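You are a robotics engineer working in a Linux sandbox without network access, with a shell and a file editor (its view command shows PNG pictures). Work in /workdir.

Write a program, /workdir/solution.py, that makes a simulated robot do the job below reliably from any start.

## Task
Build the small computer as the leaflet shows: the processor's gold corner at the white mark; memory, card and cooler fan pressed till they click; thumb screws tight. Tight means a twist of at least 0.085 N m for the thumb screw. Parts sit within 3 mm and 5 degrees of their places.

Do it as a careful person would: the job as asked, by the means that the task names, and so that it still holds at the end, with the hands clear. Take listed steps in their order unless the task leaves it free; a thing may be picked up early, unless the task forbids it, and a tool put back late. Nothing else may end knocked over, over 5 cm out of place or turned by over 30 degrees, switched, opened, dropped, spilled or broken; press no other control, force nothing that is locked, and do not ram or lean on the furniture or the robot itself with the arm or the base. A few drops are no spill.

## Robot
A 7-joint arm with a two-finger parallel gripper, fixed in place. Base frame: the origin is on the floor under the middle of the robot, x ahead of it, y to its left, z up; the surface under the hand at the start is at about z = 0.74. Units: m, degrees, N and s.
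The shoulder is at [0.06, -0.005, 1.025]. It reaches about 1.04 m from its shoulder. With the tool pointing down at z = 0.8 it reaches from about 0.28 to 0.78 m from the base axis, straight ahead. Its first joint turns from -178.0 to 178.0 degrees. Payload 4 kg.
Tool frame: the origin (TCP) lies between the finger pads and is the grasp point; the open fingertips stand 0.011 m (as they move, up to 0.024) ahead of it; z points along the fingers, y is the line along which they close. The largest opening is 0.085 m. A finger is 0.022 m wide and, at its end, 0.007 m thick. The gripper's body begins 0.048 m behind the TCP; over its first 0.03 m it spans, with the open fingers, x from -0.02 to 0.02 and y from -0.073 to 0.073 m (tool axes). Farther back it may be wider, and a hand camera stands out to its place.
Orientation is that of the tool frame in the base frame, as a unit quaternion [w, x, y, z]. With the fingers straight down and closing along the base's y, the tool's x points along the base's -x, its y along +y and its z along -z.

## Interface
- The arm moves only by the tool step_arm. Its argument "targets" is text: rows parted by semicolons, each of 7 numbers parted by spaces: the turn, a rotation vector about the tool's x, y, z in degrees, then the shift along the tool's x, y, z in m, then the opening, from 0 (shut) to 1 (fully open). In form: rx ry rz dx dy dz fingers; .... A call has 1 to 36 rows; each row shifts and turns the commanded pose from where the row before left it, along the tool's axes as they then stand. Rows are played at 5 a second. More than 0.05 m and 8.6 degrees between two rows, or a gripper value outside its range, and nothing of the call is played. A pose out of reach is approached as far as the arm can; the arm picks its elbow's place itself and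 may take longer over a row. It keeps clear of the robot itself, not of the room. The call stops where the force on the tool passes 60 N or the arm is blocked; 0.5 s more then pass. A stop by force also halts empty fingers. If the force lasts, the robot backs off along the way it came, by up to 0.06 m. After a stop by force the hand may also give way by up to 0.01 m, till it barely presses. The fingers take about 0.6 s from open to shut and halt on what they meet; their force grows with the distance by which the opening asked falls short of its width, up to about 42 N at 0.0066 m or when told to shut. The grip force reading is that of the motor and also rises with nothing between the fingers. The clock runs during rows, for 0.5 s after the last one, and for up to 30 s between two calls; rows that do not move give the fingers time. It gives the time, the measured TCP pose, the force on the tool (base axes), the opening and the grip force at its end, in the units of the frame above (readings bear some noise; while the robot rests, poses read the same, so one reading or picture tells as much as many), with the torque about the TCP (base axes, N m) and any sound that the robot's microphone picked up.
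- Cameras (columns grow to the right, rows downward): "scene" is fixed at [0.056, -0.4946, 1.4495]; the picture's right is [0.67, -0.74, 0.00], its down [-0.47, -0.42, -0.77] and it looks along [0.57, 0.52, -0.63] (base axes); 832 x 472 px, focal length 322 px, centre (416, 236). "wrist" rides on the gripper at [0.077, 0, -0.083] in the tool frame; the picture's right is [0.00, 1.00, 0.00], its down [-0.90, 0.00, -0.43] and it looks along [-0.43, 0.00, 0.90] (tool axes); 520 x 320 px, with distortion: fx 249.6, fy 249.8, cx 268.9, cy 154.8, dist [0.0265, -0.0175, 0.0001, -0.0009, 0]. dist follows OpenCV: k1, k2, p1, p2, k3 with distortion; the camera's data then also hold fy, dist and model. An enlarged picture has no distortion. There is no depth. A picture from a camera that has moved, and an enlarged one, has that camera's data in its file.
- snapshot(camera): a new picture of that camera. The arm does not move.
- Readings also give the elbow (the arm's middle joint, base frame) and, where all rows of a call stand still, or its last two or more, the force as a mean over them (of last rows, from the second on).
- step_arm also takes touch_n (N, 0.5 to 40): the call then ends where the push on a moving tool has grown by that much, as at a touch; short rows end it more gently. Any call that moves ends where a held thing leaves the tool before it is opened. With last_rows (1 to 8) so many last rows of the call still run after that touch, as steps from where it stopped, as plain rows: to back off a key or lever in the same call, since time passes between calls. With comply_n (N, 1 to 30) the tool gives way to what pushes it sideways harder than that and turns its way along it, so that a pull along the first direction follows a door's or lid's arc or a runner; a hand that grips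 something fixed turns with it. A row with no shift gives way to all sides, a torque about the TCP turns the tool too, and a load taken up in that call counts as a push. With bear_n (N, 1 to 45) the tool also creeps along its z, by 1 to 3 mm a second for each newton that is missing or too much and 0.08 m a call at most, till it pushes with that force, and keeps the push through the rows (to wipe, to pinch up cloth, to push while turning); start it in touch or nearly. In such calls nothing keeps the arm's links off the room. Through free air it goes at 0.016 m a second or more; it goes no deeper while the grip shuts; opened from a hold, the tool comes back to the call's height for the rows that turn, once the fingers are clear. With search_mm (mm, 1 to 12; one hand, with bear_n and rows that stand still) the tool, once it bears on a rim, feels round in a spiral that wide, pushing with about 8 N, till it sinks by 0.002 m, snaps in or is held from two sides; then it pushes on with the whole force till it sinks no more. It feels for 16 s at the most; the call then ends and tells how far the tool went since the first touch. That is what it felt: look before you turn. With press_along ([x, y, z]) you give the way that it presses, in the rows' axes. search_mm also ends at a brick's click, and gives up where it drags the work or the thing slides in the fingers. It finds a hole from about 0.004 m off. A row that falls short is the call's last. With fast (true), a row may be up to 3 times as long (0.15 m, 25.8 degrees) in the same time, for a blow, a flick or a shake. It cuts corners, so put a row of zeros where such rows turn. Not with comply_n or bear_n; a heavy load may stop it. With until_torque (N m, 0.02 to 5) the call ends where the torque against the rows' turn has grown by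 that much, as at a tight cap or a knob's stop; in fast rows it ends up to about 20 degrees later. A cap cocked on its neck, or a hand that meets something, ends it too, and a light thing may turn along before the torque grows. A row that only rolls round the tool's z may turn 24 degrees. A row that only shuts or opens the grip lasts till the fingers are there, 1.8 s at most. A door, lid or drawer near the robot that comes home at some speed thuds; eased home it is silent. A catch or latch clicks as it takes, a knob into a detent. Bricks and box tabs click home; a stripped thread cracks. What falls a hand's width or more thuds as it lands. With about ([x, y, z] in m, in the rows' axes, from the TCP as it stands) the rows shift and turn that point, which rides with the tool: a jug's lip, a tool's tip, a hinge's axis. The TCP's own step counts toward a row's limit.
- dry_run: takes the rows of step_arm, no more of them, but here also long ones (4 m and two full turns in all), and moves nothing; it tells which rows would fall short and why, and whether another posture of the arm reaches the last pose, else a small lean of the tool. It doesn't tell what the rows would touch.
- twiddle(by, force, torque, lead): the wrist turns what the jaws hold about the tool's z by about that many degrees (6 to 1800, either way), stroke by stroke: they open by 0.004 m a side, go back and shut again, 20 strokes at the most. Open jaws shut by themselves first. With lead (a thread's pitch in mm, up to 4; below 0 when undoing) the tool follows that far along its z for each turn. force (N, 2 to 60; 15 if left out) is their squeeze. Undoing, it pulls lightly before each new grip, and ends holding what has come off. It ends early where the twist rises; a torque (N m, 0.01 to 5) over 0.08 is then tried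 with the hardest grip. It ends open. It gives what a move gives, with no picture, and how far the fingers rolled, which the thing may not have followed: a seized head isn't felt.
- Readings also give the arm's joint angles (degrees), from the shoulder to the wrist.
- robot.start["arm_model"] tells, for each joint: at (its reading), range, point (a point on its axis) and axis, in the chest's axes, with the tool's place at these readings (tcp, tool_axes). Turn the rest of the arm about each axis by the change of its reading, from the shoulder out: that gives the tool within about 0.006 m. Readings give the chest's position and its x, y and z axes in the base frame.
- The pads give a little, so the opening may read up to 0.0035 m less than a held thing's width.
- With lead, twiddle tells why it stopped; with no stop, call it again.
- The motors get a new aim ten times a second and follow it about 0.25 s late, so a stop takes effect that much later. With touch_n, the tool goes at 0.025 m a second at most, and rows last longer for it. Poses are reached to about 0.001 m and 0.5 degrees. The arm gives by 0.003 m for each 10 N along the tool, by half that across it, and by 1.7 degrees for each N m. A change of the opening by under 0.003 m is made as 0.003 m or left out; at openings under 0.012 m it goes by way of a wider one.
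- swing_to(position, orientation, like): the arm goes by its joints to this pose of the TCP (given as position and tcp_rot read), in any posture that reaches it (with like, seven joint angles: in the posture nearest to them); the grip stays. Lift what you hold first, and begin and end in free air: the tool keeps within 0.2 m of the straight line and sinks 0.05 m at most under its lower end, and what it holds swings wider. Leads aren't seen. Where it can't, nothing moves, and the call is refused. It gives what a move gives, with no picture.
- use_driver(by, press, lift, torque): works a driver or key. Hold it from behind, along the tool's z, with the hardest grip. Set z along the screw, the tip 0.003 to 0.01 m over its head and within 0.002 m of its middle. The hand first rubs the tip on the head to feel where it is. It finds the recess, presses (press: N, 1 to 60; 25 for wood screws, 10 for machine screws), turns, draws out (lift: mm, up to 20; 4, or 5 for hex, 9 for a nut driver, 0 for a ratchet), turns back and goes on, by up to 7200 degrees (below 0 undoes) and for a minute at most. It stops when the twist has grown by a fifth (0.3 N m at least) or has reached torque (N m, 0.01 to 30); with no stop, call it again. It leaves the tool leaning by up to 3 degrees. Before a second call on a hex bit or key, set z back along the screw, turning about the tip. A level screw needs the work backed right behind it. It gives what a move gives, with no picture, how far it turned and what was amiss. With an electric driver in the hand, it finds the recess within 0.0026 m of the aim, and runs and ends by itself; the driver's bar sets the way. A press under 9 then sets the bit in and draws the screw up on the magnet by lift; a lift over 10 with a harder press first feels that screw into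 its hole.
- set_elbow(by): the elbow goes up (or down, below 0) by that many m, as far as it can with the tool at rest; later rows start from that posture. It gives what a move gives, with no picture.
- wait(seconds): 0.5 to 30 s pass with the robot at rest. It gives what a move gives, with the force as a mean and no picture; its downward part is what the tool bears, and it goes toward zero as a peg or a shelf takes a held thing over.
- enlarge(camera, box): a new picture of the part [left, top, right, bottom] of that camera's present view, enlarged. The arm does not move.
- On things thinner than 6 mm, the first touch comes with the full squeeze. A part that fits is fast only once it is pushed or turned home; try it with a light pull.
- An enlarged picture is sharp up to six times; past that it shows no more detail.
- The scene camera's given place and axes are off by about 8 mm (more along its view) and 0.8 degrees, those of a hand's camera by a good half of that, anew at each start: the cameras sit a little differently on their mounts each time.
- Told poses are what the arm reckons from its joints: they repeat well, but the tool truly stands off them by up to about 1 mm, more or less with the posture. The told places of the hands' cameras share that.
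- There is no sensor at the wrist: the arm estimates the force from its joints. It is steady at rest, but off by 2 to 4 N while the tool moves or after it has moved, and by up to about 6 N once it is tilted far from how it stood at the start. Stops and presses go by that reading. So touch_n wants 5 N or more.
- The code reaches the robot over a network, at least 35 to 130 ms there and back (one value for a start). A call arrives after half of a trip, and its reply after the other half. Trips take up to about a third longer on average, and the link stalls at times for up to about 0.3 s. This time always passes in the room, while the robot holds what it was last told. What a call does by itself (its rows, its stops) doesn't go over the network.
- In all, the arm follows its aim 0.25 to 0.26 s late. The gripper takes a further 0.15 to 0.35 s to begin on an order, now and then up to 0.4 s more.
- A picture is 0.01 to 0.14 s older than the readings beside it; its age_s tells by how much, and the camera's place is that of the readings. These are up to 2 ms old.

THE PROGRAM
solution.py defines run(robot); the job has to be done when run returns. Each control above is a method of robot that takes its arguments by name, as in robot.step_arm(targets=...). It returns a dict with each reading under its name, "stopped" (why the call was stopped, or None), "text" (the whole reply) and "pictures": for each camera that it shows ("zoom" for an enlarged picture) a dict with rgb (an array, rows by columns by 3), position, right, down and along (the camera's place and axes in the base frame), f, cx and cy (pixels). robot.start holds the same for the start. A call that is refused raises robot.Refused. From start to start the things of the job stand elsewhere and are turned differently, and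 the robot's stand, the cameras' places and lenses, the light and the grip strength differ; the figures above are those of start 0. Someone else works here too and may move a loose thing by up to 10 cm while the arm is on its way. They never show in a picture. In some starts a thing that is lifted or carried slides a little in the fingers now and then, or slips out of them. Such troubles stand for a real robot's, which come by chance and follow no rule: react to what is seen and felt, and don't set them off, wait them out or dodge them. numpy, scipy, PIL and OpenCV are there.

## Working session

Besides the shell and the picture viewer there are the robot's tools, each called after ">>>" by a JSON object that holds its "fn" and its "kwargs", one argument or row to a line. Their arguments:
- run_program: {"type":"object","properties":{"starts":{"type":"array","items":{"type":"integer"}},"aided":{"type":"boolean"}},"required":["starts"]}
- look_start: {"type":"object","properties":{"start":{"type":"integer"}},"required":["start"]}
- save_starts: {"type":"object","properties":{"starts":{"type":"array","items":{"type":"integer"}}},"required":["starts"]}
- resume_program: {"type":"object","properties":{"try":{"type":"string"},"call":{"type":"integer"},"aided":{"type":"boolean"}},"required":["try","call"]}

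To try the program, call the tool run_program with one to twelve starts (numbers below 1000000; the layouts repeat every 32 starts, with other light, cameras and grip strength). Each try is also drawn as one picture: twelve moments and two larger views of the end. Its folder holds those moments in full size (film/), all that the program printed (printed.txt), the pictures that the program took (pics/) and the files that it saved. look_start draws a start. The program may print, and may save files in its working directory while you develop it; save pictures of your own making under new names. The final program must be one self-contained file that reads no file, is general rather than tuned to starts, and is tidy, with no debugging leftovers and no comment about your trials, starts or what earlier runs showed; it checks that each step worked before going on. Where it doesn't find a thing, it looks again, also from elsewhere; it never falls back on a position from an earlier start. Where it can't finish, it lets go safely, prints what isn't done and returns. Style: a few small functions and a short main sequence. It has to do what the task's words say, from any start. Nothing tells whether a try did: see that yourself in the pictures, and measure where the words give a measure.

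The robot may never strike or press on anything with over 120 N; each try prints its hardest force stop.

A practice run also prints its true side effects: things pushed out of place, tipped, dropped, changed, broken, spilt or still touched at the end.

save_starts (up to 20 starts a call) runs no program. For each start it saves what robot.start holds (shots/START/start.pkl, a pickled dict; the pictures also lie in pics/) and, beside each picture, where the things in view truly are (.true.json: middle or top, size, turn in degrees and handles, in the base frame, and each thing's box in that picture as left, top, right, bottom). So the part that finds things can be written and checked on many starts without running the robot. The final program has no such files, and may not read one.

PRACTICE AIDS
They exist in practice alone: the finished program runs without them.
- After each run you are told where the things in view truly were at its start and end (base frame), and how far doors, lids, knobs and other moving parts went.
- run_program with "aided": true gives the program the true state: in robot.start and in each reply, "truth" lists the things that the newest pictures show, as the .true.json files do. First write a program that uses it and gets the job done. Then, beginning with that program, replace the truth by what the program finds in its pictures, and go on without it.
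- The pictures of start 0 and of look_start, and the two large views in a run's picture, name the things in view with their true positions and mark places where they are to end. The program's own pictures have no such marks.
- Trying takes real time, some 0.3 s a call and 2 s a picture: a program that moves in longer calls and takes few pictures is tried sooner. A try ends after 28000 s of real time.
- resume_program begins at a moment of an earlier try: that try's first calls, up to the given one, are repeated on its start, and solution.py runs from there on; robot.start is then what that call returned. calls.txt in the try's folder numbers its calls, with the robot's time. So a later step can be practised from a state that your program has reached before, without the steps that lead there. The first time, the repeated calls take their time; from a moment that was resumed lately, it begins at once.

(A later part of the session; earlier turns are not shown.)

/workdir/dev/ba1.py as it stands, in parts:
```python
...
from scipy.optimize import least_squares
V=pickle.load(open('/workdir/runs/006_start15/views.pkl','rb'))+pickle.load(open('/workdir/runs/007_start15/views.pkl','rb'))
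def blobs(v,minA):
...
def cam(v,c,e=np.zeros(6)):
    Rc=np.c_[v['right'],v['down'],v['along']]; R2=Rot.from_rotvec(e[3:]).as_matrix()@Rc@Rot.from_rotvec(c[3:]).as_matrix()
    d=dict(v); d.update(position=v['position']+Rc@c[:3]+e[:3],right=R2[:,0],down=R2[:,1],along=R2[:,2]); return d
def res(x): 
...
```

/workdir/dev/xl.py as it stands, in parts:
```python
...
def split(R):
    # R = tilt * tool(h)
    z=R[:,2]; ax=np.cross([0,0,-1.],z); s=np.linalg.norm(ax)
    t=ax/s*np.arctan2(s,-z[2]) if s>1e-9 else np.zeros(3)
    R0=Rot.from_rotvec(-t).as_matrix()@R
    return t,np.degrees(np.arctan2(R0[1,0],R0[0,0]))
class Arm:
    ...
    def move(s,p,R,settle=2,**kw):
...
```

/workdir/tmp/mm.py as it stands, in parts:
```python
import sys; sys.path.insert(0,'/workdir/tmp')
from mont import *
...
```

```bash
cd /workdir
mkdir -p src && cat > src/a_base.py <<'E'
"""Builds the small computer in the order of its leaflet.

Every part is described by a few coloured prisms. Parts are found, and measured
on the table, in the hand and in their places, by fitting those prisms to
pictures of the hand camera. Lengths are in mm, angles in degrees, and a pose
is a 4 x 4 matrix.
"""
from collections import namedtuple

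import cv2
import numpy as np
from scipy.spatial.transform import Rotation

TABLE_Z = 740.0
SHOULDER = np.array([60.0, 0.0, 1025.0])


# ---------------------------------------------------------------- geometry

def frame(x=0.0, y=0.0, z=0.0, rx=0.0, ry=0.0, rz=0.0):
    """The pose with this shift and this rotation vector."""
    pose = np.eye(4)
    pose[:3, :3] = Rotation.from_rotvec([rx, ry, rz], degrees=True).as_matrix()
    pose[:3, 3] = x, y, z
    return pose


def offsets(pose):
    """The six numbers from which frame() makes this pose."""
    return np.r_[pose[:3, 3], Rotation.from_matrix(pose[:3, :3]).as_rotvec(degrees=True)]


inv = np.linalg.inv
norm = np.linalg.norm


def moved(pose, points):
    return np.asarray(points) @ pose[:3, :3].T + pose[:3, 3]


def wrapped(angle):
    return (angle + 180.0) % 360.0 - 180.0


def yaw_of(pose):
    return np.degrees(np.arctan2(pose[1, 0], pose[0, 0]))


def bearing(point):
    return np.degrees(np.arctan2(point[1] - SHOULDER[1], point[0] - SHOULDER[0]))


Solid = namedtuple("Solid", "normals limits starts ends colour")


def prism(corners, z0, z1, colour):
    """An upright solid on a convex, counter-clockwise outline."""
    corners = np.array(corners, float)
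    sides = np.roll(corners, -1, 0) - corners
    out = np.c_[sides[:, 1], -sides[:, 0]] / norm(sides, axis=1)[:, None]
    low, high = (np.c_[corners, np.full(len(corners), z)] for z in (z0, z1))
    return Solid(normals=np.r_[np.c_[out, np.zeros(len(out))], [[0, 0, 1], [0, 0, -1]]],
                 limits=np.r_[(out * corners).sum(1), z1, -z0],
                 starts=np.r_[high, low, low],
                 ends=np.r_[np.roll(high, -1, 0), np.roll(low, -1, 0), high],
                 colour=np.array(colour, float))


def box(x0, x1, y0, y1, z0, z1, colour):
    (x0, x1), (y0, y1) = sorted((x0, x1)), sorted((y0, y1))
    return prism([(x0, y0), (x1, y0), (x1, y1), (x0, y1)], z0, z1, colour)


def disc(x, y, radius, z0, z1, colour, sides=20):
    turn = np.arange(sides) * 2 * np.pi / sides
    return prism(np.c_[x + radius * np.cos(turn), y + radius * np.sin(turn)], z0, z1, colour)


E
cat > src/c_vision.py <<'E'
# ---------------------------------------------------------------- measuring in pictures

class Picture:
    """An undistorted picture, with the camera's pose as the arm reckons it."""

    def __init__(self, data, mount, blockers=()):
        self.rgb = data["rgb"].astype(np.float32)
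        self.focal, self.centre = data["f"], np.array([data["cx"], data["cy"]]) - 0.5
        axes = np.c_[data["right"], data["down"], data["along"]]
        self.told = np.eye(4)
        self.told[:3, :3] = Rotation.from_matrix(axes).as_matrix()
        self.told[:3, 3] = 1000 * np.array(data["position"])
        self.pose = self.told @ mount
        self.blockers = list(blockers)

    def pixels(self, points):
        """Where points, given in the camera's frame, appear."""
        return self.centre + self.focal * points[..., :2] / np.maximum(points[..., 2:], 1.0)

    def rays(self, pixels):
        return np.c_[(pixels - self.centre) / self.focal, np.ones(len(pixels))]

    def inside(self, pixels, margin):
        return ((pixels > margin) & (pixels < np.array(self.rgb.shape[1::-1]) - 1 - margin)).all(-1)


def sampled(image, pixels):
    pixels = pixels.astype(np.float32)
    return cv2.remap(image, pixels[..., 0], pixels[..., 1], cv2.INTER_LINEAR, borderMode=cv2.BORDER_REPLICATE)


def trace(things, camera, rays):
    """Depth, shaded colour and normal of what each ray meets first among (solids, pose) pairs."""
    depth, colour, normal = np.full(len(rays), np.inf), np.tile(TABLE, (len(rays), 1)), np.zeros((len(rays), 3))
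    for solids, pose in things:
        eye = inv(pose) @ camera
        along = rays @ eye[:3, :3].T
        for solid in solids:
            slope = along @ solid.normals.T + 1e-12
            reach = (solid.limits - solid.normals @ eye[:3, 3]) / slope
            entries = np.where(slope < 0, reach, -np.inf)
            entry = entries.max(1)
            hit = (entry > 0) & (entry < depth) & (entry < np.where(slope > 0, reach, np.inf).min(1))
            depth[hit] = entry[hit]
            normal[hit] = solid.normals[entries[hit].argmax(1)] @ pose[:3, :3].T
            colour[hit] = solid.colour * (0.7 + 0.3 * normal[hit, 2:])
    return depth, colour, normal


Outline = namedtuple("Outline", "picture points across contrast")


def outline(picture, solids, pose, around=(), spacing=7.0):
    """Points on the edges that a part shows, with the direction and colour step across each."""
    view = inv(picture.pose) @ pose
    starts, ends = (np.concatenate([getattr(s, end) for s in solids]) for end in ("starts", "ends"))
    span = picture.pixels(moved(view, ends)) - picture.pixels(moved(view, starts))
    length = norm(span, axis=1) + 1e-6
    count = np.minimum(np.diff(np.floor(np.cumsum(np.r_[0, length]) / spacing)), 150).astype(int)
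    edge = np.repeat(np.arange(len(count)), count)
    share = (np.arange(len(edge)) - np.repeat(np.cumsum(count) - count, count) + 0.5) / count[edge]
    points = starts[edge] + (ends - starts)[edge] * share[:, None]
    across = (span[:, ::-1] * [1, -1] / length[:, None])[edge]
    seen = moved(view, points)
    pixels = picture.pixels(seen)
    things = [(solids, pose), *around]
    keep = np.flatnonzero(picture.inside(pixels, 4))
    keep = keep[trace(things + picture.blockers, picture.pose, picture.rays(pixels[keep]))[0] > seen[keep, 2] - 0.2]
    (_, left, facing), (_, right, other) = (
        trace(things, picture.pose, picture.rays(pixels[keep] + side * across[keep])) for side in (-1.2, 1.2))
    step = np.log(right / left)
    shows = (norm(step, axis=1) > 0.1) | (norm(facing - other, axis=1) > 0.7)
    contrast = (right - left) / (norm(right - left, axis=1)[:, None] + 1e-6) * (norm(step, axis=1) > 0.75)[:, None]
    return Outline(picture, points[keep][shows], across[keep][shows], contrast[shows])


def edge_strength(step, contrast):
    """How strong a colour step is; where the model foretells its sign, only that sign counts."""
    return np.where(contrast.any(-1), np.maximum((step * contrast).sum(-1), 0), norm(step, axis=-1))


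def edge_scores(line, pixels, blur):
    """For each row of candidate pixels, the summed evidence that the outline lies there."""
    image = line.picture.rgb
    smooth = cv2.GaussianBlur(image, (0, 0), blur)
    ahead, behind = (sampled(smooth, pixels + side * blur * line.across) for side in (1, -1))
    strength = edge_strength(ahead - behind, line.contrast.astype(np.float32)) / ((ahead + behind).mean(-1) + 40)
    return (strength / (strength + 0.12)).sum(1)


def edge_gaps(line, pixels, reach):
    """How far across the outline the best edge near each point lies, and how much it counts."""
    steps = np.arange(-np.ceil(2 * reach) - 1.5, np.ceil(2 * reach) + 2)
    smooth = cv2.GaussianBlur(line.picture.rgb, (0, 0), 0.7)
    path = pixels[:, None] + steps[:, None] * line.across[:, None]
    profile = np.mean([sampled(smooth, path + k * line.across[:, None, ::-1] * [1, -1]) for k in (-1.5, 0, 1.5)], 0)
    strength = edge_strength(np.diff(profile, axis=1), line.contrast[:, None])
    before, middle, after = strength[:, :-2], strength[:, 1:-1], strength[:, 2:]
    gaps = steps[1:-2] + 0.5 + 0.5 * (before - after) / np.minimum(before - 2 * middle + after, -1e-6)
    clear = middle / (profile[:, 1:-2].mean(-1) + 40)
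    weight = (middle > before) * (middle >= after) * clear ** 2 / (clear ** 2 + 0.03 ** 2) * np.exp(-(gaps / reach) ** 2)
    best = (np.arange(len(pixels)), weight.argmax(1))
    return np.where(weight[best] > 0, gaps[best], 0), weight[best]


def rates(project, values):
    """The change of projected pixels for each of the values."""
    here = project(values)
    return np.stack([(project(values + 0.01 * unit) - here) / 0.01 for unit in np.eye(len(values))], -1)


def refine(lines, projections, spread, reaches=(3, 2, 1.5, 1.2, 1.2)):
    """Values, with the prior spread given, that bring the outlines onto edges; and the share that matches."""
    values = np.zeros(len(spread))
    for reach in reaches:
        matrix = np.diag(1 / np.maximum(spread, 1e-4) ** 2)
        pull, weights = -matrix @ values, []
        for line, project in zip(lines, projections):
            gaps, weight = edge_gaps(line, project(values), reach)
            rate = np.einsum("nij,ni->nj", rates(project, values), line.across)
            matrix += rate.T @ (rate * weight[:, None])
            pull += rate.T @ (gaps * weight)
            weights.append(weight)
        values = values + np.linalg.solve(matrix, pull)
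    return values, np.mean(np.concatenate(weights))


def search(lines, projections, spread):
    """The values within the spread that score best, by ever finer random sampling."""
    zero, random = np.zeros(len(spread)), np.random.default_rng(0)
    linear = [(project(zero), rates(project, zero)) for project in projections]
    swing = max(np.sqrt(((rate * spread) ** 2).sum((1, 2)).mean()) for _, rate in linear)
    best, scale = zero[None], 1.0
    while scale == 1.0 or scale * swing > 3:
        count = 1500 if scale == 1.0 else 500
        tries = np.r_[best, best[random.integers(len(best), size=count)]
                      + random.uniform(-1, 1, (count, len(spread))) * spread * scale]
        tries = np.clip(tries, -1.3 * spread, 1.3 * spread)
        scores = 0
        for line, (pixels, rate) in zip(lines, linear):
            few = slice(None, None, 1 + len(pixels) // 300)
            thin = Outline(line.picture, *(part[few] for part in line[1:]))
            scores += few.step * edge_scores(thin, pixels[few] + np.einsum("nij,kj->kni", rate[few], tries),
                                             max(1.0, scale * swing / 10))
        best, scale = tries[np.argsort(-scores)[:12]], scale / 2.5
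    return best[0]


def fit(pictures, solids, pose, spread, around=()):
    """The pose of a part near the given one, and the share of its edges that the pictures confirm.

    The spread tells how far off the pose may be along and about each of the part's own axes.
    """
    spread = np.array(spread, float)
    for stage in ("wide", "narrow", "fine"):
        lines = [line for line in (outline(p, solids, pose, around) for p in pictures) if len(line.points) > 8]
        if not lines:
            return pose, 0.0
        projections = [lambda values, line=line, view=inv(line.picture.pose) @ pose:
                       line.picture.pixels(moved(view @ frame(*values), line.points)) for line in lines]
        if stage == "fine":
            values, match = refine(lines, projections, np.minimum(spread, 1.0))
        else:
            values = search(lines, projections, spread if stage == "wide" else spread / 5)
        pose = pose @ frame(*values)
    return pose, match


E
cat > dev/mt.py <<'E'
# measuring tools
import pickle,sys
for f in ('a_base','c_vision'): exec(open(f'/workdir/src/{f}.py').read())
TABLE=np.array([160.,165,155])
sys.path.insert(0,'/workdir/tmp'); from mm import M
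V=pickle.load(open('/workdir/runs/006_start15/views.pkl','rb'))+pickle.load(open('/workdir/runs/007_start15/views.pkl','rb'))
def truth_pose(t,z=None): return frame(t['centre'][0]*1000,t['centre'][1]*1000,t['foot_top_z'][0]*1000 if z is None else z,0,0,t['yaw'])
def ortho(pic,pose,z,x0,x1,y0,y1,s=8,grid=5):
    X,Y=np.meshgrid(np.arange(x0,x1,1/s)+.5/s,np.arange(y1,y0,-1/s)-.5/s)
    P=np.stack([X,Y,np.full_like(X,z)],-1); uv=pic.pixels(moved(inv(pic.pose)@pose,P))
    im=sampled(pic.rgb,uv)[...,::-1].clip(0,255).astype(np.uint8).copy()
    if grid:
        for x in range(int(np.ceil(x0/grid))*grid,int(x1)+1,grid):
            u=int((x-x0)*s); cv2.line(im,(u,0),(u,8),(0,0,255),1)
            if x%(2*grid)==0: cv2.putText(im,str(x),(u-8,20),0,.4,(0,0,255),1)
            for y in range(int(np.ceil(y0/grid))*grid,int(y1)+1,grid): im[max(0,int((y1-y)*s)-1):int((y1-y)*s)+1,max(0,u-1):u+1]=(255,0,255)
        for y in range(int(np.ceil(y0/grid))*grid,int(y1)+1,grid):
            v=int((y1-y)*s); cv2.line(im,(0,v),(8,v),(0,0,255),1)
            if y%(2*grid)==0: cv2.putText(im,str(y),(10,v+4),0,.4,(0,0,255),1)
    return im
def overlay(pic,solids,pose,around=(),scale=1,crop=True,spacing=5):
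    L=outline(pic,solids,pose,around,spacing); uv=pic.pixels(moved(inv(pic.pose)@pose,L.points))
    im=cv2.resize(pic.rgb[...,::-1].clip(0,255).astype(np.uint8),None,fx=scale,fy=scale,interpolation=cv2.INTER_CUBIC)
    if len(uv)==0: return im
    g,w=edge_gaps(L,uv,1.2)
    for p,k in zip((uv+.5)*scale-.5,w): cv2.circle(im,(int(p[0]*16),int(p[1]*16)),18,(0,255,0) if k>.4 else (255,0,255),-1,cv2.LINE_AA,4)
    if crop:
        a=np.maximum(uv.min(0)-20,0)*scale; b=(uv.max(0)+20)*scale; im=im[int(a[1]):int(b[1]),int(a[0]):int(b[0])]
    return im.copy()
def tri(obs,pose):
    A=np.zeros((3,3)); b=np.zeros(3)
    for pic,uv in obs:
        e=inv(pose)@pic.pose; d=e[:3,:3]@pic.rays(np.array([uv],float))[0]; d/=norm(d); Q=np.eye(3)-np.outer(d,d); A+=Q; b+=Q@e[:3,3]
    return np.round(np.linalg.solve(A,b),1)
def onplane(pic,pose,uv,axis,val):
    e=inv(pose)@pic.pose; d=e[:3,:3]@pic.rays(np.array([uv],float))[0]; return np.round(e[:3,3]+d*(val-e[axis,3])/d[axis],1)
E
cat > dev/m1.py <<'E'
exec(open('/workdir/dev/mt.py').read())
G=(40,95,45);GOLD=(235,185,90)
B=[box(-85,85,-85,85,-1.6,0,G)]+[disc(x,y,5,0,.05,GOLD) for x,y in((-77,77),(77,44),(-77,-77),(78,-78))]
mount=frame(1,1,0,.28,-.07,.55)
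pose=truth_pose(V[0]['thing'],755.6)
P=[Picture(v,mount) for v in V[:5]]
for p in P:
    q,m=fit([p],B,pose,[3,3,3,1,1,1]); print(offsets(inv(pose)@q).round(2),m); p.pose=pose@inv(q)@p.pose
a,b=P[2],P[3]
for n,u,w in [('ring',(333,202),(1198,448)),('ring',(1143,379),(735,967)),('ring',(328,1014),(382,141)),('ring',(1147,1023),(238,842)),('port1',(451,109),(1192,650)),('port1',(544,218),(1060,688)),('port2',(659,132),(1082,766)),('blue',(683,141),(1066,771)),('blue',(858,245),(919,859)),('port4',(982,111),(966,982)),('red',(1081,121),(927,1024)),
 ('postL',(620,497),(797,664)),('postR',(1011,499),(676,918)),('cap',(498,356),(975,566)),('cap',(905,309),(856,862)),('atx',(1186,511),(628,986)),('atx',(1186,748),(452,941)),('chip',(450,577),(787,497)),('key',(832,813),(469,697)),('key',(832,932),(363,665)),('pkey',(371,352),(1039,452)),('tri',(729,677),(615,641)),('sock',(722,422),(832,712)),('sock',(902,602),(631,787)),('latch',(376,793),(607,325)),('pci',(348,267),(1127,467))]:
    print(n,tri([(a,u),(b,w)],pose))
cv2.imwrite('/workdir/tmp/m.png',ortho(a,pose,5,-90,90,-90,90,s=8))
E
python3 dev/m1.py
```

```text
[ 0.78  0.84 -1.89  0.17  0.   -0.36] 0.6688172140994532
[-0.73  1.85 -1.76  0.15  0.02 -0.35] 0.7580537717061482
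[-0.25  2.33 -0.98  0.06  0.12 -0.35] 0.7261486291437812
[-0.78 -0.13 -1.65  0.06  0.08 -0.38] 0.627965134790611
[ 0.07 -0.51 -1.65  0.19  0.05 -0.35] 0.6157125768021793
ring [-77.  77.   0.]
ring [77.  43.9 -0. ]
ring [-77.  -77.1  -0.3]
ring [ 78.2 -78.1  -0.3]
port1 [-49.1  83.9  25.6]
port1 [-33.2  65.7  24.5]
port2 [-14.1  84.2  15.6]
blue [-9.9 84.  12. ]
blue [21.9 65.3 12.1]
port4 [42.2 84.7 24.3]
red [59.9 84.2 21.4]
postL [-20.1  17.9  21.7]
postR [47.9 17.9 21.6]
cap [-44.1  46.    7.4]
cap [31.  55.1  6.9]
atx [81.8 17.6 10.7]
atx [ 82.1 -25.5  10. ]
chip [-49.9   3.8  20.4]
key [ 18.  -38.    6.1]
key [ 18.1 -60.1   5.4]
pkey [-67.9  46.9   6. ]
tri [ -1.3 -12.9  -0. ]
sock [-2.8 34.6  4.4]
sock [31.1  1.4  2.5]
latch [-64.8 -34.3  12.1]
pci [-71.5  62.    8.9]
```

```bash
cd /workdir && cat >> dev/m1.py <<'E'
P=[Picture(v,mount) for v in V[:5]]
for p in P:
    q,m=fit([p],B,pose,[3,3,3,1,1,1]); p.pose=pose@inv(q)@p.pose
def crop(p,pt,w=110,s=4):
    u=p.pixels(moved(inv(p.pose)@pose,[pt]))[0]
    return cv2.resize((255*(cv2.getRectSubPix(p.rgb,(int(w*1.3),w),tuple(u))/255).clip(0,1)**.7)[...,::-1].astype(np.uint8),None,fx=s,fy=s,interpolation=cv2.INTER_CUBIC)
M([crop(P[i],pt,w,3) for pt,w in (((14,18,5),330),((-68,38,5),300),((-60,-25,8),300)) for i in (0,1,4)],w=600,h=460)
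E
python3 dev/m1.py >/dev/null
```

```text
(no output)
```

View /workdir/tmp/m.png

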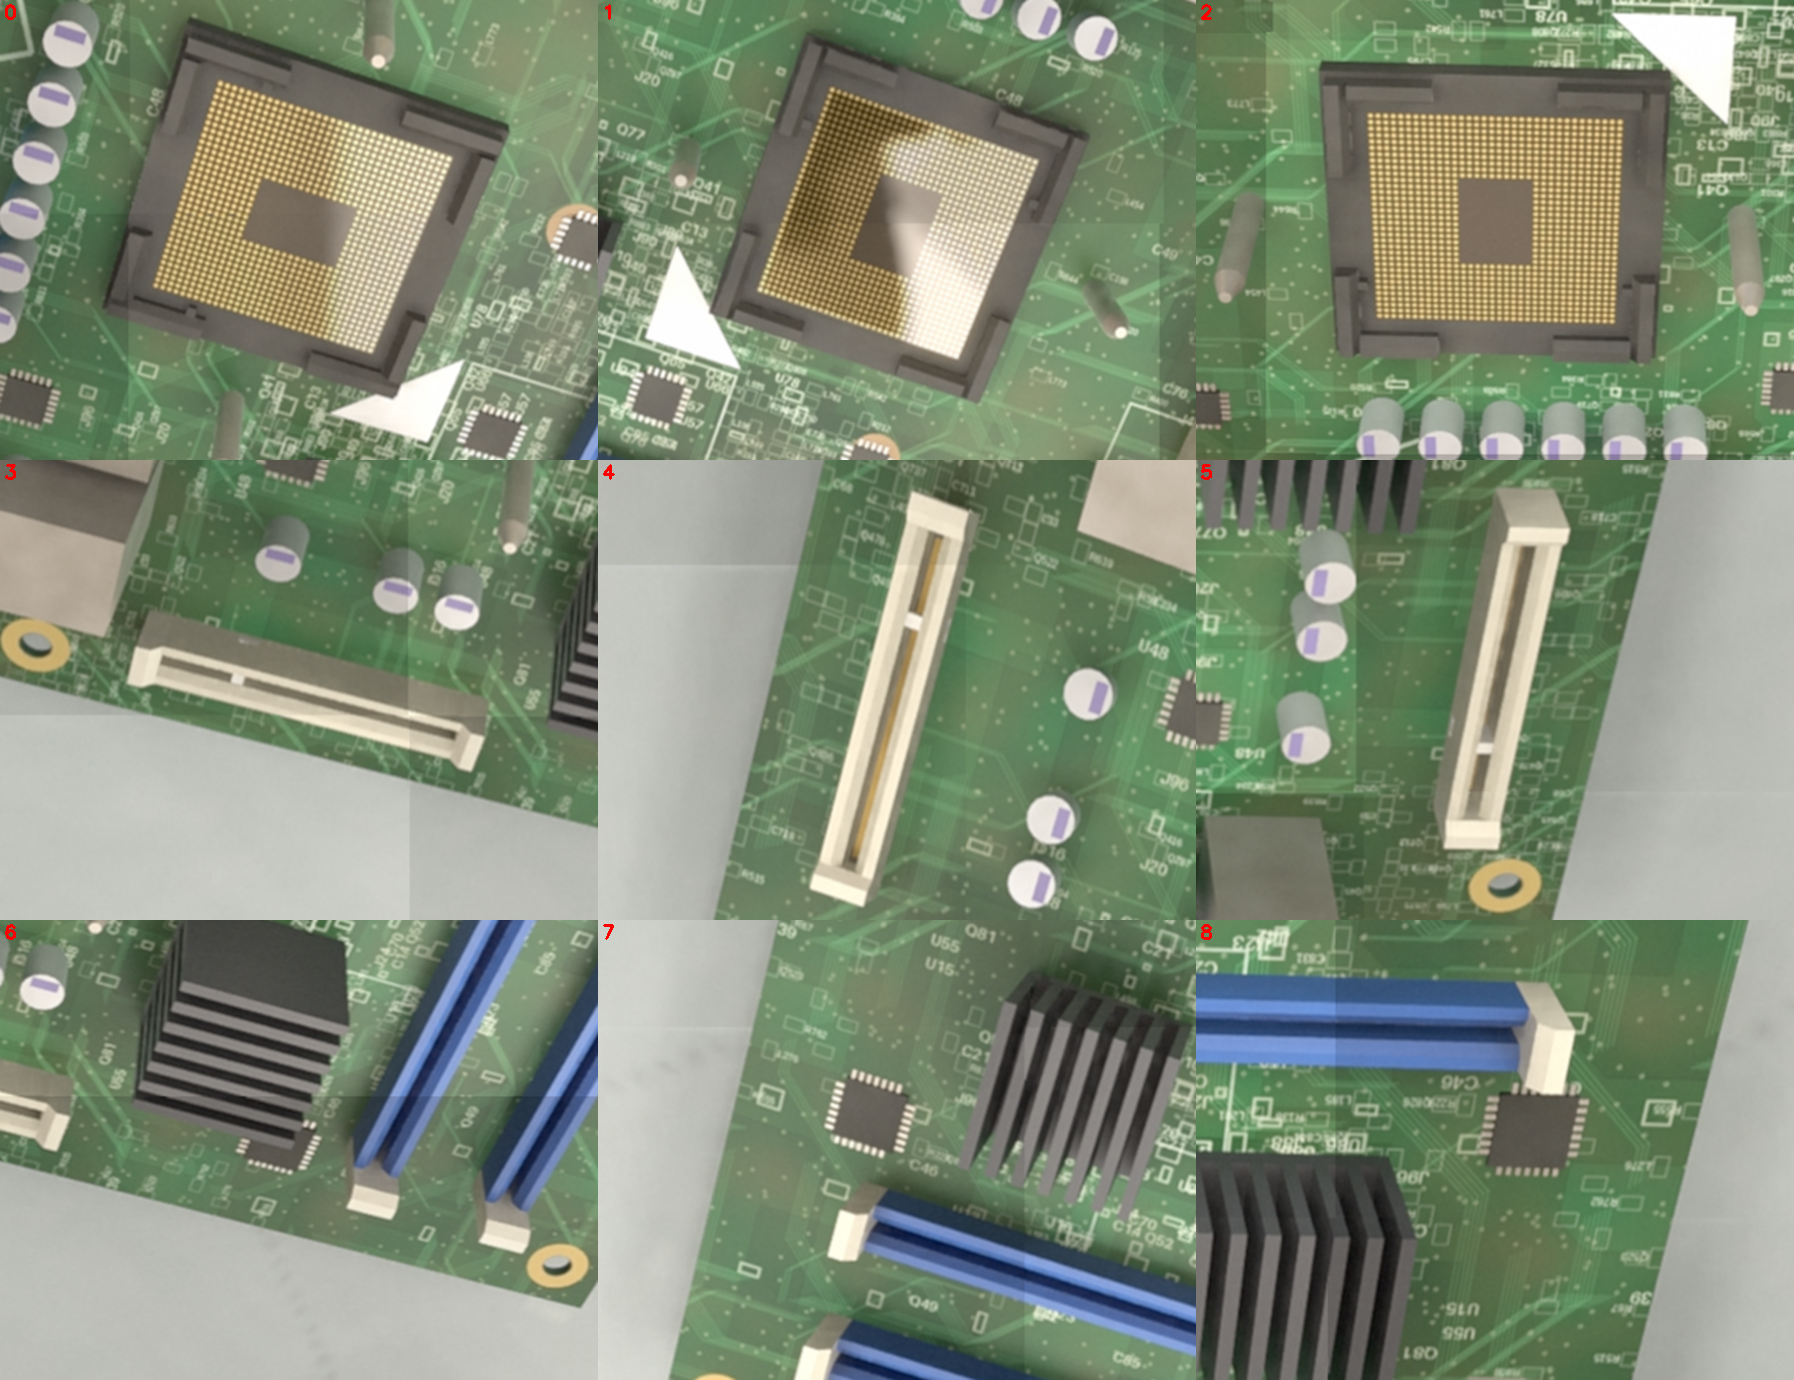

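```bash
cd /workdir && cat > dev/m2.py <<'E'
exec(open('/workdir/dev/mt.py').read())
mount=frame(.6,.9,-1.5,.28,-.07,.55)
def O(i,z,*a,**k): return ortho(Picture(V[i],mount),truth_pose(V[i]['thing']),z,*a,**k)
A=np.zeros((1250,1900,3),np.uint8)
def put(im,x,y): A[y:y+im.shape[0],x:x+im.shape[1]]=im
put(O(12,28,-45,45,-32,32,s=7),0,0)
put(O(17,3.5,-26,26,-26,26,s=8),640,0)
put(O(7,15,-28,28,-28,28,s=7.5),1070,0)
put(O(52,46,-26,26,-75,75,s=7),1500,0)
put(O(37,42,-32,32,-75,75,s=5),0,460)
put(O(27,48,-20,20,-50,50,s=7.5),330,460)
put(O(32,31,-70,70,-8,8,s=6),640,440)
def side(i,x,sg=1,s=6,rng=(-50,50,-4,54),rot=90):
    pose=truth_pose(V[i]['thing'])@frame(rz=rot)@frame(rx=90)
    return ortho(Picture(V[i],mount),pose,x,*rng,s=s)
put(side(26,-5,s=8),640,550)
put(side(30,2.5,rng=(-70,70,-2,34),rot=0),640,1020)
cv2.imwrite('/workdir/tmp/m.png',A)
E
python3 dev/m2.py
```

```text
(no output)
```

View /workdir/tmp/m.png

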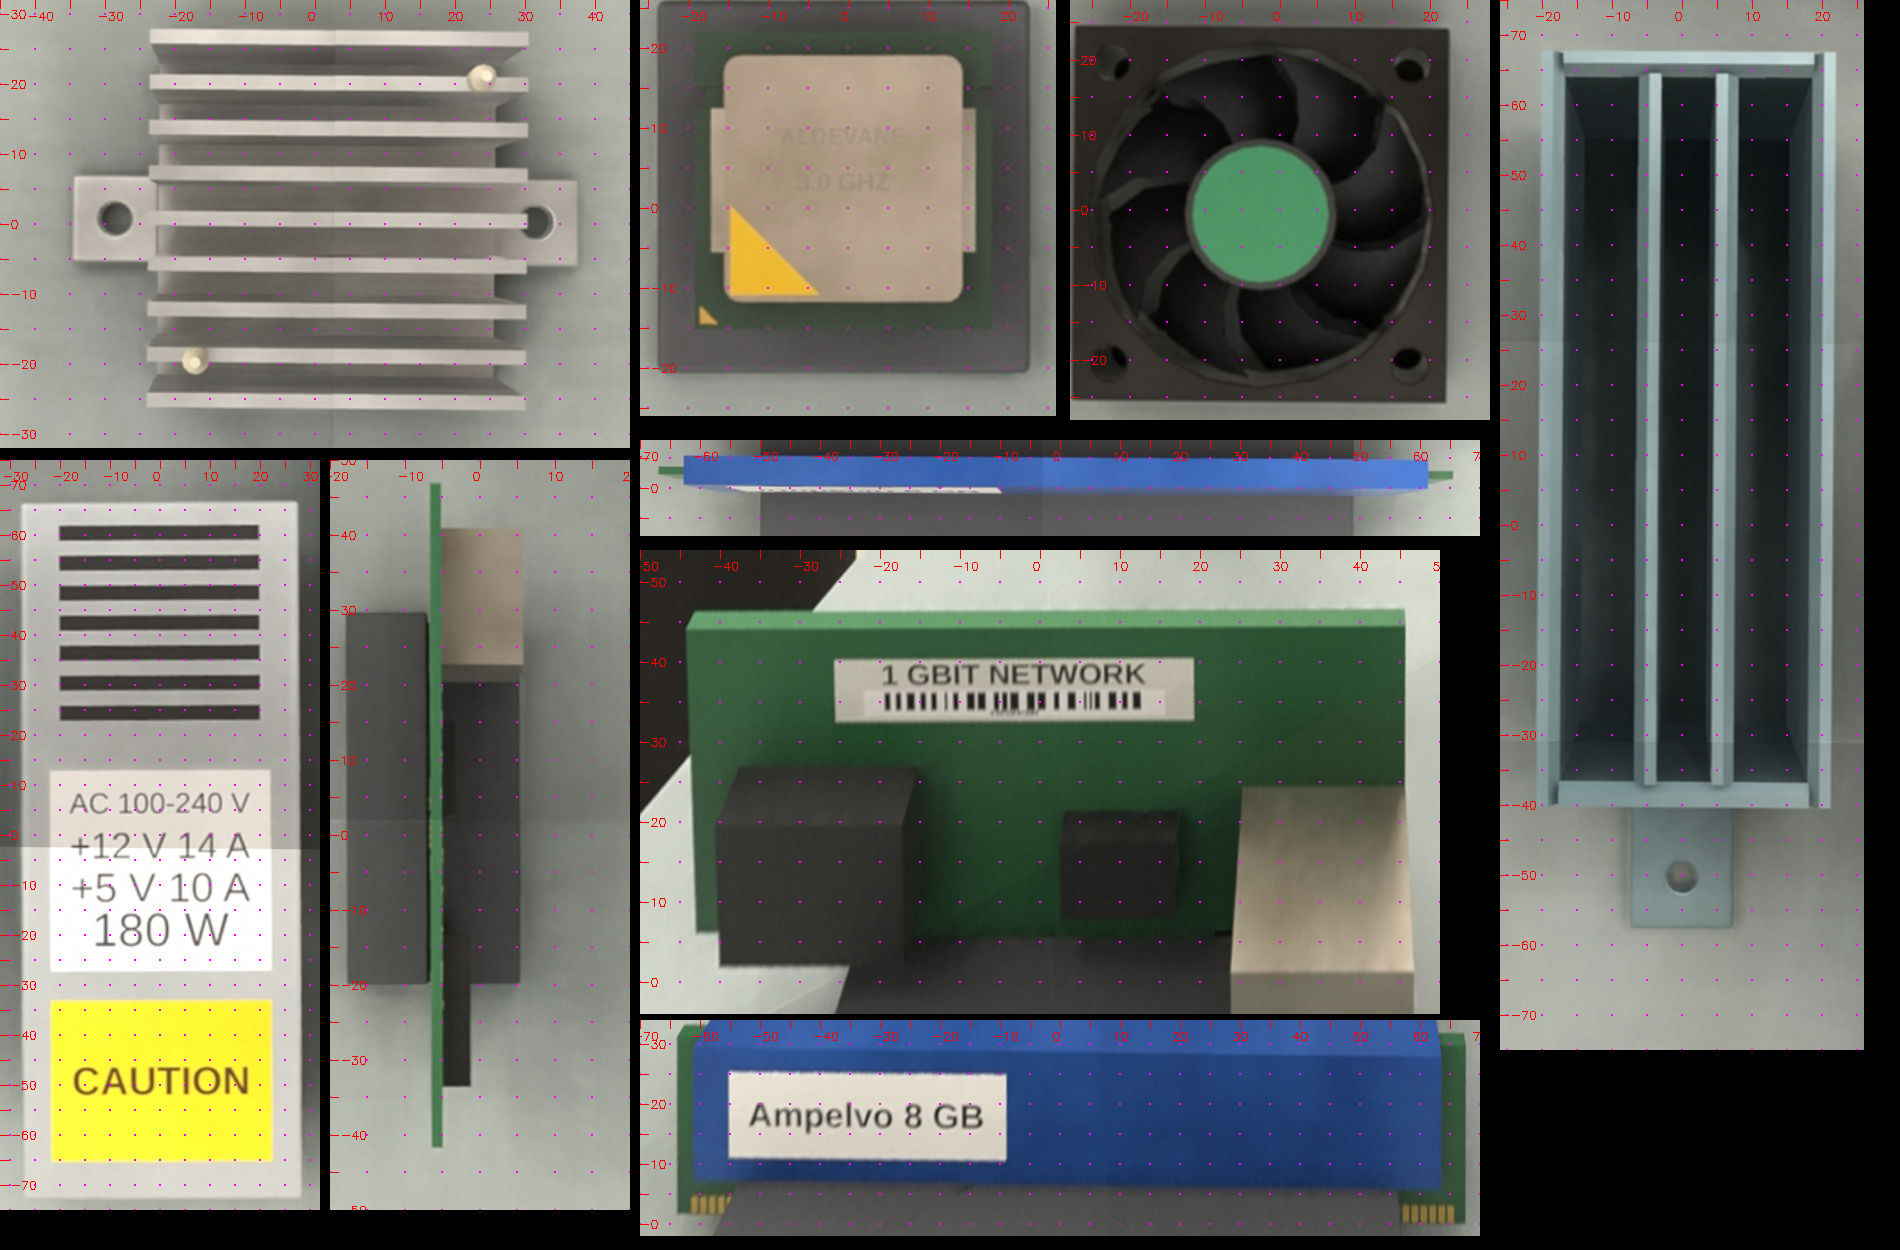

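```bash
cd /workdir && cat >> dev/mt.py <<'E'
import re
_src=open('/workdir/src/c_vision.py').read()
_o=_src[_src.index('def outline('):_src.index('def edge_strength')].replace('def outline(','def outline2(').replace('return Outline(picture, points[keep][shows], across[keep][shows], contrast[shows])','return Outline(picture, points[keep][shows], across[keep][shows], contrast[shows]),edge[keep][shows],share[keep][shows]')
exec(_o)
GREEN,GOLD,BLUE,RED,BLACK,DARK,CREAM,STEEL,WHITE,TEAL,YELLOW,MINT,PINK,BRASS=(40,95,50),(235,185,90),(50,80,180),(205,60,50),(50,45,42),(90,86,88),(235,220,195),(180,168,155),(245,238,228),(115,145,145),(255,210,50),(80,165,110),(185,90,80),(205,155,55)
GREY=(165,165,168)
def tune(text,pics,pose,vs=(.6,.6,.6,.1,.1,.1),ps=(2,2,2,.05,.05,1),rounds=(5,3,2,1.5),around=(),verbose=True,dimprior=1.5):
    """text: expression for a list of solids; {name=val} defines, {name} reuses, {val} anonymous free number"""
    names=[];vals=[]
    def sub(m):
        s=m.group(1)
        if '=' in s: n,v=s.split('=')
        elif re.match(r'^-?[\d.]+$',s): n,v='_%d'%len(names),s
        else: return 'P[%d]'%names.index(s)
        names.append(n); vals.append(float(v)); return 'P[%d]'%(len(names)-1)
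    expr=re.sub(r'\{([^}]*)\}',sub,text); code=compile('('+expr+')','m','eval'); vals=np.array(vals); n=len(vals)
    build=lambda P: eval(code,dict(globals(),P=P))
    cat=lambda S:(np.concatenate([s.starts for s in S]),np.concatenate([s.ends for s in S]))
    S=build(vals); poses=[]
    for p in pics:
        q,m=fit([p],S,pose,[4,4,2,.3,.3,2],around); poses.append(q)
    rel=[offsets(inv(pose)@q) for q in poses]; mean=np.median(rel,0); mean[3:5]=0; pose=pose@frame(*mean)
    W=np.array([offsets(inv(pose)@q) for q in poses]); v0=vals.copy(); G=np.zeros(6)
    for reach in rounds:
      S=build(vals); L=[outline2(p,S,pose@frame(*w),around,4) for p,w in zip(pics,W)]
      for it in range(4):
        a,b=cat(build(vals)); D=[]
        for k in range(n):
            u=vals.copy(); u[k]+=.01; a2,b2=cat(build(u)); D.append(((a2-a)/.01,(b2-b)/.01))
        N=n+6*len(pics)+6; H=np.zeros((N,N)); g=np.zeros(N); H[:n,:n]+=np.eye(n)/dimprior**2; g[:n]-=(vals-v0)/dimprior**2; ms=[]
        H[-6:,-6:]+=np.diag(1/np.array(ps)**2); g[-6:]-=G/np.array(ps)**2
        for i,(l,e,s) in enumerate(L):
            pts=a[e]+(b-a)[e]*s[:,None]; view=inv(l.picture.pose)@pose
            pr=lambda w,pts=pts: l.picture.pixels(moved(view@frame(*w),pts))
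            uv=pr(W[i]); gap,wt=edge_gaps(l,uv,reach); J=np.zeros((len(e),N)); ms.append(wt.mean())
            J[:,n+6*i:n+6*i+6]=np.einsum('nij,ni->nj',rates(pr,W[i]),l.across)
            for k,(da,db) in enumerate(D): J[:,k]=((pr(W[i],pts+.01*(da[e]+(db-da)[e]*s[:,None]))-uv)/.01*l.across).sum(1)
            H+=J.T@(J*wt[:,None]); g+=J.T@(gap*wt)
            K=np.zeros((6,N)); K[:,n+6*i:n+6*i+6]=np.eye(6); K[:,-6:]=-np.eye(6); K/=np.array(vs)[:,None]
            H+=K.T@K; g-=K.T@((W[i]-G)/np.array(vs))
        d=np.linalg.solve(H,g); vals=vals+d[:n]; W=W+d[n:-6].reshape(-1,6); G=G+d[-6:]
    sd=np.sqrt(np.diag(np.linalg.inv(H)))[:n]
    if verbose:
        print(re.sub(r'P\[(\d+)\]',lambda m:'%.2f%s'%(vals[int(m.group(1))],'?' if sd[int(m.group(1))]>.25 else ''),expr)); print('match',np.round(ms,2),'pose',(mean+G).round(2)); print((W-G).round(2)[:,[0,1,2,5]].tolist())
    return build(vals),[pose@frame(*w) for w in W]
def calib(groups,mount):
    """groups: list of (views, solids, pose). joint mount + poses"""
    poses=[g[2] for g in groups]
    for r in range(3):
        lines=[];pj=[]
        for k,(vs,S,_) in enumerate(groups):
            for v in vs:
                p=Picture(v,mount); q,m=fit([p],S,poses[k],[5,5,5,.5,.5,1]); l=outline(p,S,q); uv=p.pixels(moved(inv(p.pose)@q,l.points))
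                lines.append((k,p,l,uv))
        from scipy.optimize import least_squares
        def res(x):
            return np.concatenate([(p.pixels(moved(inv(p.told@mount@frame(*x[:6]))@poses[k]@frame(*x[6+6*k:12+6*k]),l.points[::20]))-uv[::20]).ravel() for k,p,l,uv in lines]+[np.concatenate([x[9+6*k:11+6*k]*30 for k in range(len(groups))])])
        s=least_squares(res,np.zeros(6+6*len(groups))); mount=mount@frame(*s.x[:6]); poses=[q@frame(*s.x[6+6*k:12+6*k]) for k,q in enumerate(poses)]
    print('mount',offsets(mount).round(2),'rms',s.fun.std().round(2),[offsets(q).round(2) for q in poses])
    return mount,poses
E
cat > dev/m3.py <<'E'
exec(open('/workdir/dev/mt.py').read())
T='''[box(-85,85,-85,85,-1.6,0,GREEN)]+[s for x,y in(({-77},{77}),({77},{44}),({-77},{-77}),({78},{-78})) for s in (disc(x,y,{5},0,.02,GOLD),disc(x,y,{2.3},0,.04,DARK))]
+[box({-49},{-33},{py0=65.5},{py1=84},0,{24},STEEL),box({-30},{-14},{py0},{py1},0,{16},STEEL),box({-10},{22},{py0},{py1},0,{12},BLUE),box({26},{42},{py0},{py1},0,{24},STEEL),box({47},{60},{py0},{py1},0,{22},PINK)]
+[disc(x,y,{3.1},0,{7},WHITE,12) for x,y in [({-14}+{9}*k,{55}) for k in range(6)]+[({cx=-44},{46}),({cx},{29}),({cx},{20}),({cx2=62},{-12}),({cx2},{-21})]]
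+[box({fx=-50}+{fp=3.73}*k,{fx}+{fp}*k+{1.6},{-20},{4},0,{20},BLACK) for k in range(7)]
+[box({-9},{37},{-5},{41},0,{sz=2.5},BLACK),box({-3},{31},{1},{35},0,{sz}+.1,BRASS),box({9},{19},{11},{25},0,{sz}+.2,BLACK),prism([({tx=-17},{ty=-13}),({-1.3},{ty}),({tx},{3})],0,.02,WHITE),box({72},{82},{-25.5},{17.5},0,{11},CREAM)]
+[box({-60.5},{72.5},y+s*{1},y+s*{3.7},0,{7},BLUE) for y in ({d1=-38},{d2=-60}) for s in (-1,1)]+[box(x,x+{3.5},y-{lw=3.7},y+{lw},0,{12},CREAM) for y in ({d1},{d2}) for x in ({-64.5},{73})]
+[box({px=-68}+s*{1},{px}+s*{3.6},{14},{59},0,{9},CREAM) for s in (-1,1)]+[box({px}-{pw=3.6},{px}+{pw},y,y+{3},0,{11},CREAM) for y in ({11},{59})]
+[disc(x,{18},{2},0,{18},STEEL,10) for x in ({-20},{48})]'''
mount=frame(1,3,-1,.28,-.07,.55)
pose=truth_pose(V[0]['thing'],755.6)
P=[Picture(v,mount) for v in V[:5]]
S,Q=tune(T,P,pose,vs=(2,2,2,.3,.3,.3))
mount,_=calib([(V[:5],S,pose)],mount)
pickle.dump((S,mount),open('/workdir/tmp/board.pkl','wb'))
M([overlay(P[i],S,Q[i]) for i in (2,4)],w=950,h=950,c=2)
E
time python3 dev/m3.py
```

```text
[box(-85,85,-85,85,-1.6,0,GREEN)]+[s for x,y in((-77.00,76.98),(77.07,43.94),(-76.98,-77.07),(78.03,-78.09)) for s in (disc(x,y,5.12,0,.02,GOLD),disc(x,y,2.48,0,.04,DARK))]
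+[box(-49.10,-32.98,64.98,84.06,0,25.83,STEEL),box(-30.10,-13.95,64.98,84.06,0,15.86,STEEL),box(-10.11,22.06,64.98,84.06,0,12.89,BLUE),box(25.94,42.06,64.98,84.06,0,25.88,STEEL),box(46.94,60.07,64.98,84.06,0,21.84,PINK)]
+[disc(x,y,3.22,0,7.41,WHITE,12) for x,y in [(-14.00+9.00*k,55.02) for k in range(6)]+[(-44.02,46.01),(-44.02,29.01),(-44.02,20.00),(62.01,-12.01),(62.01,-21.01)]]
+[box(-50.10+3.73*k,-50.10+3.73*k+1.77,-20.03,4.00,0,19.90,BLACK) for k in range(7)]
+[box(-9.04,37.02,-5.00,41.06,0,2.84,BLACK),box(-2.86,30.86,1.14,34.84,0,2.84+.1,BRASS),box(8.81,19.17,10.81,25.16,0,2.84+.2,BLACK),prism([(-17.14,-13.14),(-0.74,-13.14),(-17.14,3.28)],0,.02,WHITE),box(72.19,81.86,-25.63,17.62,0,10.86,CREAM)]
+[box(-60.90,72.88,y+s*0.94,y+s*3.67,0,6.92,BLUE) for y in (-38.02,-60.03) for s in (-1,1)]+[box(x,x+4.02,y-3.69,y+3.69,0,12.81,CREAM) for y in (-38.02,-60.03) for x in (-64.63,72.56)]
+[box(-68.02+s*2.22,-68.02+s*3.68,14.37,58.50,0,7.39,CREAM) for s in (-1,1)]+[box(-68.02-3.68,-68.02+3.68,y,y+3.80,0,8.80,CREAM) for y in (9.96,58.33)]
+[disc(x,18.01,2.11,0,18.40,STEEL,10) for x in (-20.00,48.00)]
match [0.77 0.75 0.82 0.82 0.77] pose [-0.12  0.41  0.12  0.02  0.01 -0.35]
[[-0.17, 0.09, -0.05, 0.01], [-0.12, 0.01, -0.29, -0.0], [-0.14, -0.09, -0.08, 0.01], [0.35, -0.22, 0.17, -0.02], [0.15, 0.21, 0.24, 0.0]]
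mount [ 1.    2.77 -1.26  0.24 -0.02  0.42] rms 0.51 [array([ 1.7719e+02,  6.0240e+02,  7.5594e+02,  1.3000e-01, -1.0000e-02,
       -3.3220e+01])]
real	0m24.087s
user	0m31.619s
sys	0m0.488s
```

View /workdir/tmp/m.png

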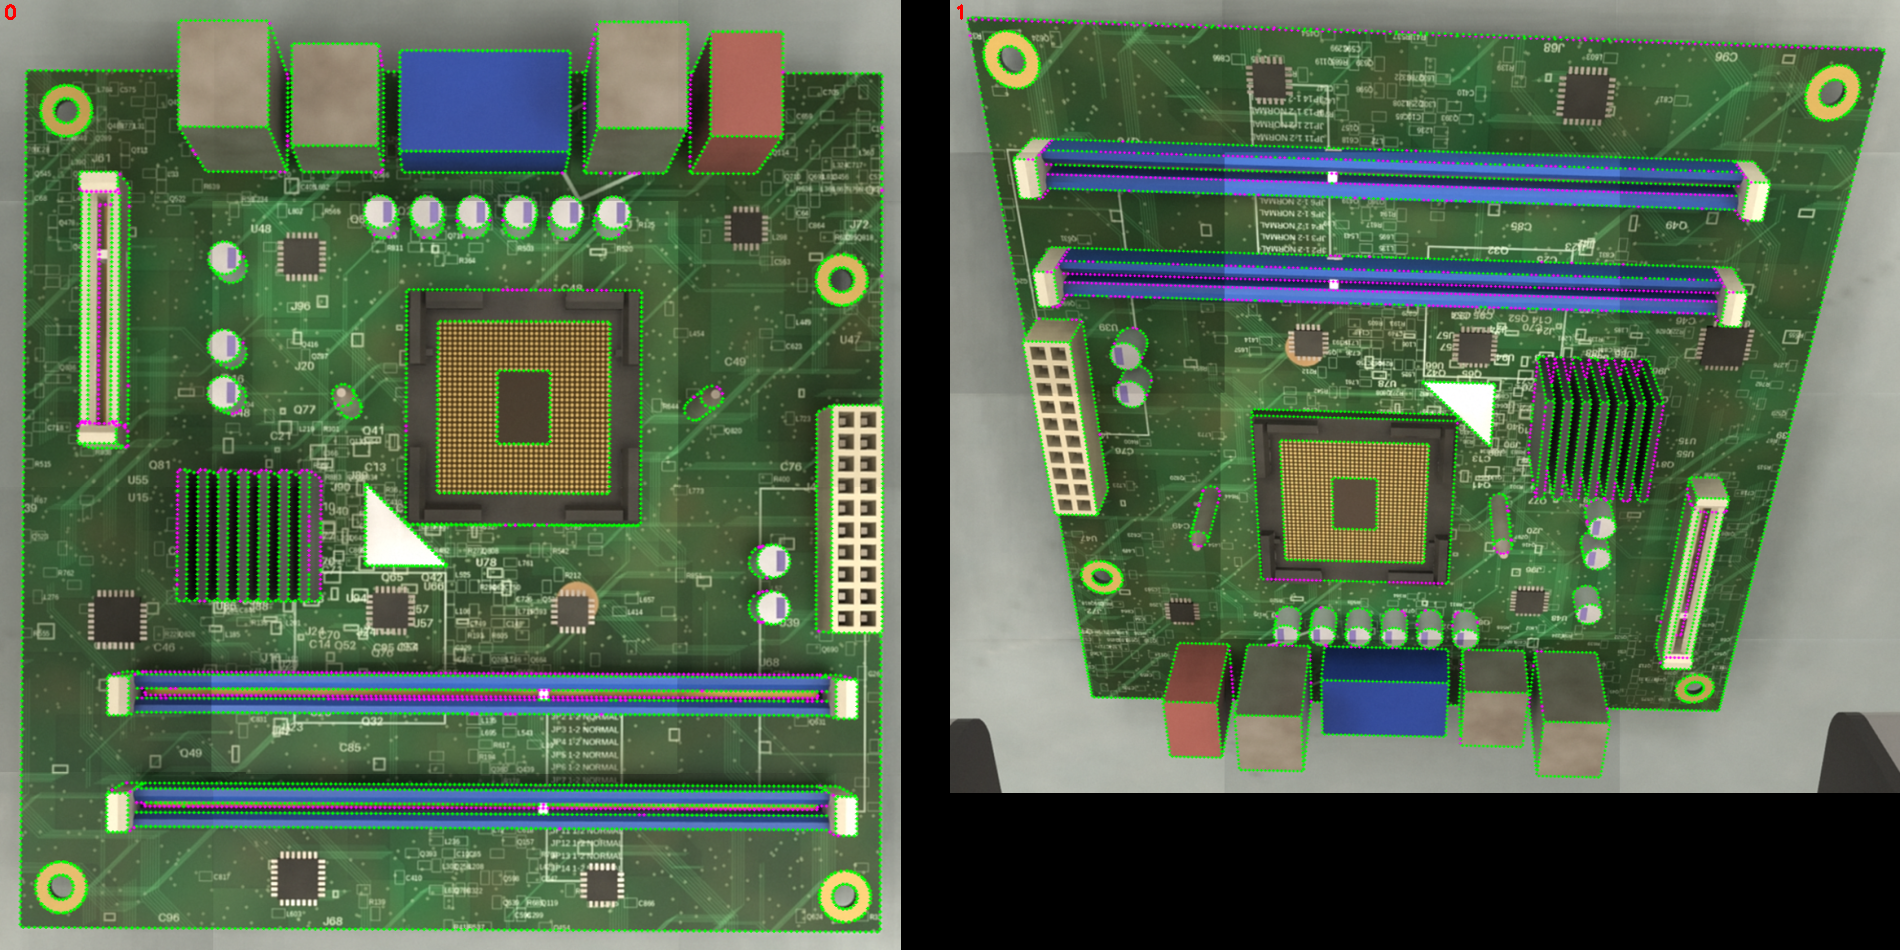

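```bash
cd /workdir && cat > dev/m4.py <<'E'
exec(open('/workdir/dev/mt.py').read())
np.set_printoptions(suppress=True)
_,mount=pickle.load(open('/workdir/tmp/board.pkl','rb'))
pose=truth_pose(V[55]['thing'])
P={i:Picture(V[i],mount) for i in range(55,63)}
def px(i,u,v):
    h,w=V[i]['rgb'].shape[:2]; s=min(1000/w,810/h); k=i-55
    return P[i],((u-1000*(k%2))/s,(v-810*(k//2))/s)
for n,o in [('so rr',[(55,761,219),(56,1262,223),(57,556,993),(58,1803,1304)]),('so cage',[(55,914,541),(56,1417,543),(57,370,1273),(58,1519,1160)]),('pin fr',[(55,776,645),(56,1263,650),(57,206,1216),(58,1597,994)]),
 ('FRcorner',[(56,1789,751),(57,403,1549),(58,1096,1215)]),('psuFL',[(56,1543,529),(57,444,1340),(58,1428,1238)]),('cageFL',[(56,1337,425),(57,419,1151),(58,1660,1220)]),('fanR',[(56,1497,638),(57,361,1365),(58,1392,1113)]),('pad',[(56,1347,398),(57,447,1151)])]:
    print(n,tri([px(*k) for k in o],pose))
for n,o,z in [('so fl',(55,231,641),10),('pin rl',(55,222,97),17),('rubber',(55,497,373),10)]:
    p,u=px(*o); print(n,onplane(p,pose,u,2,z))
cv2.imwrite('/workdir/tmp/m.png',ortho(P[56],pose,17,10,165,-103,103,s=5.5))
E
python3 dev/m4.py
```

```text
so rr [ 8.3 54.4 15.8]
so cage [ 52.4 -39.3  15.2]
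pin fr [  9.1 -67.7  22.6]
FRcorner [157.7 -98.   21.2]
psuFL [ 88.9 -34.5  14.1]
cageFL [28.4 -2.9 17.8]
fanR [ 77.6 -67.4   9.4]
pad [31.8  3.5 11.6]
so fl [-147.7  -68.    10. ]
pin rl [-147.9   90.2   17. ]
rubber [-68.8  10.8  10. ]
```

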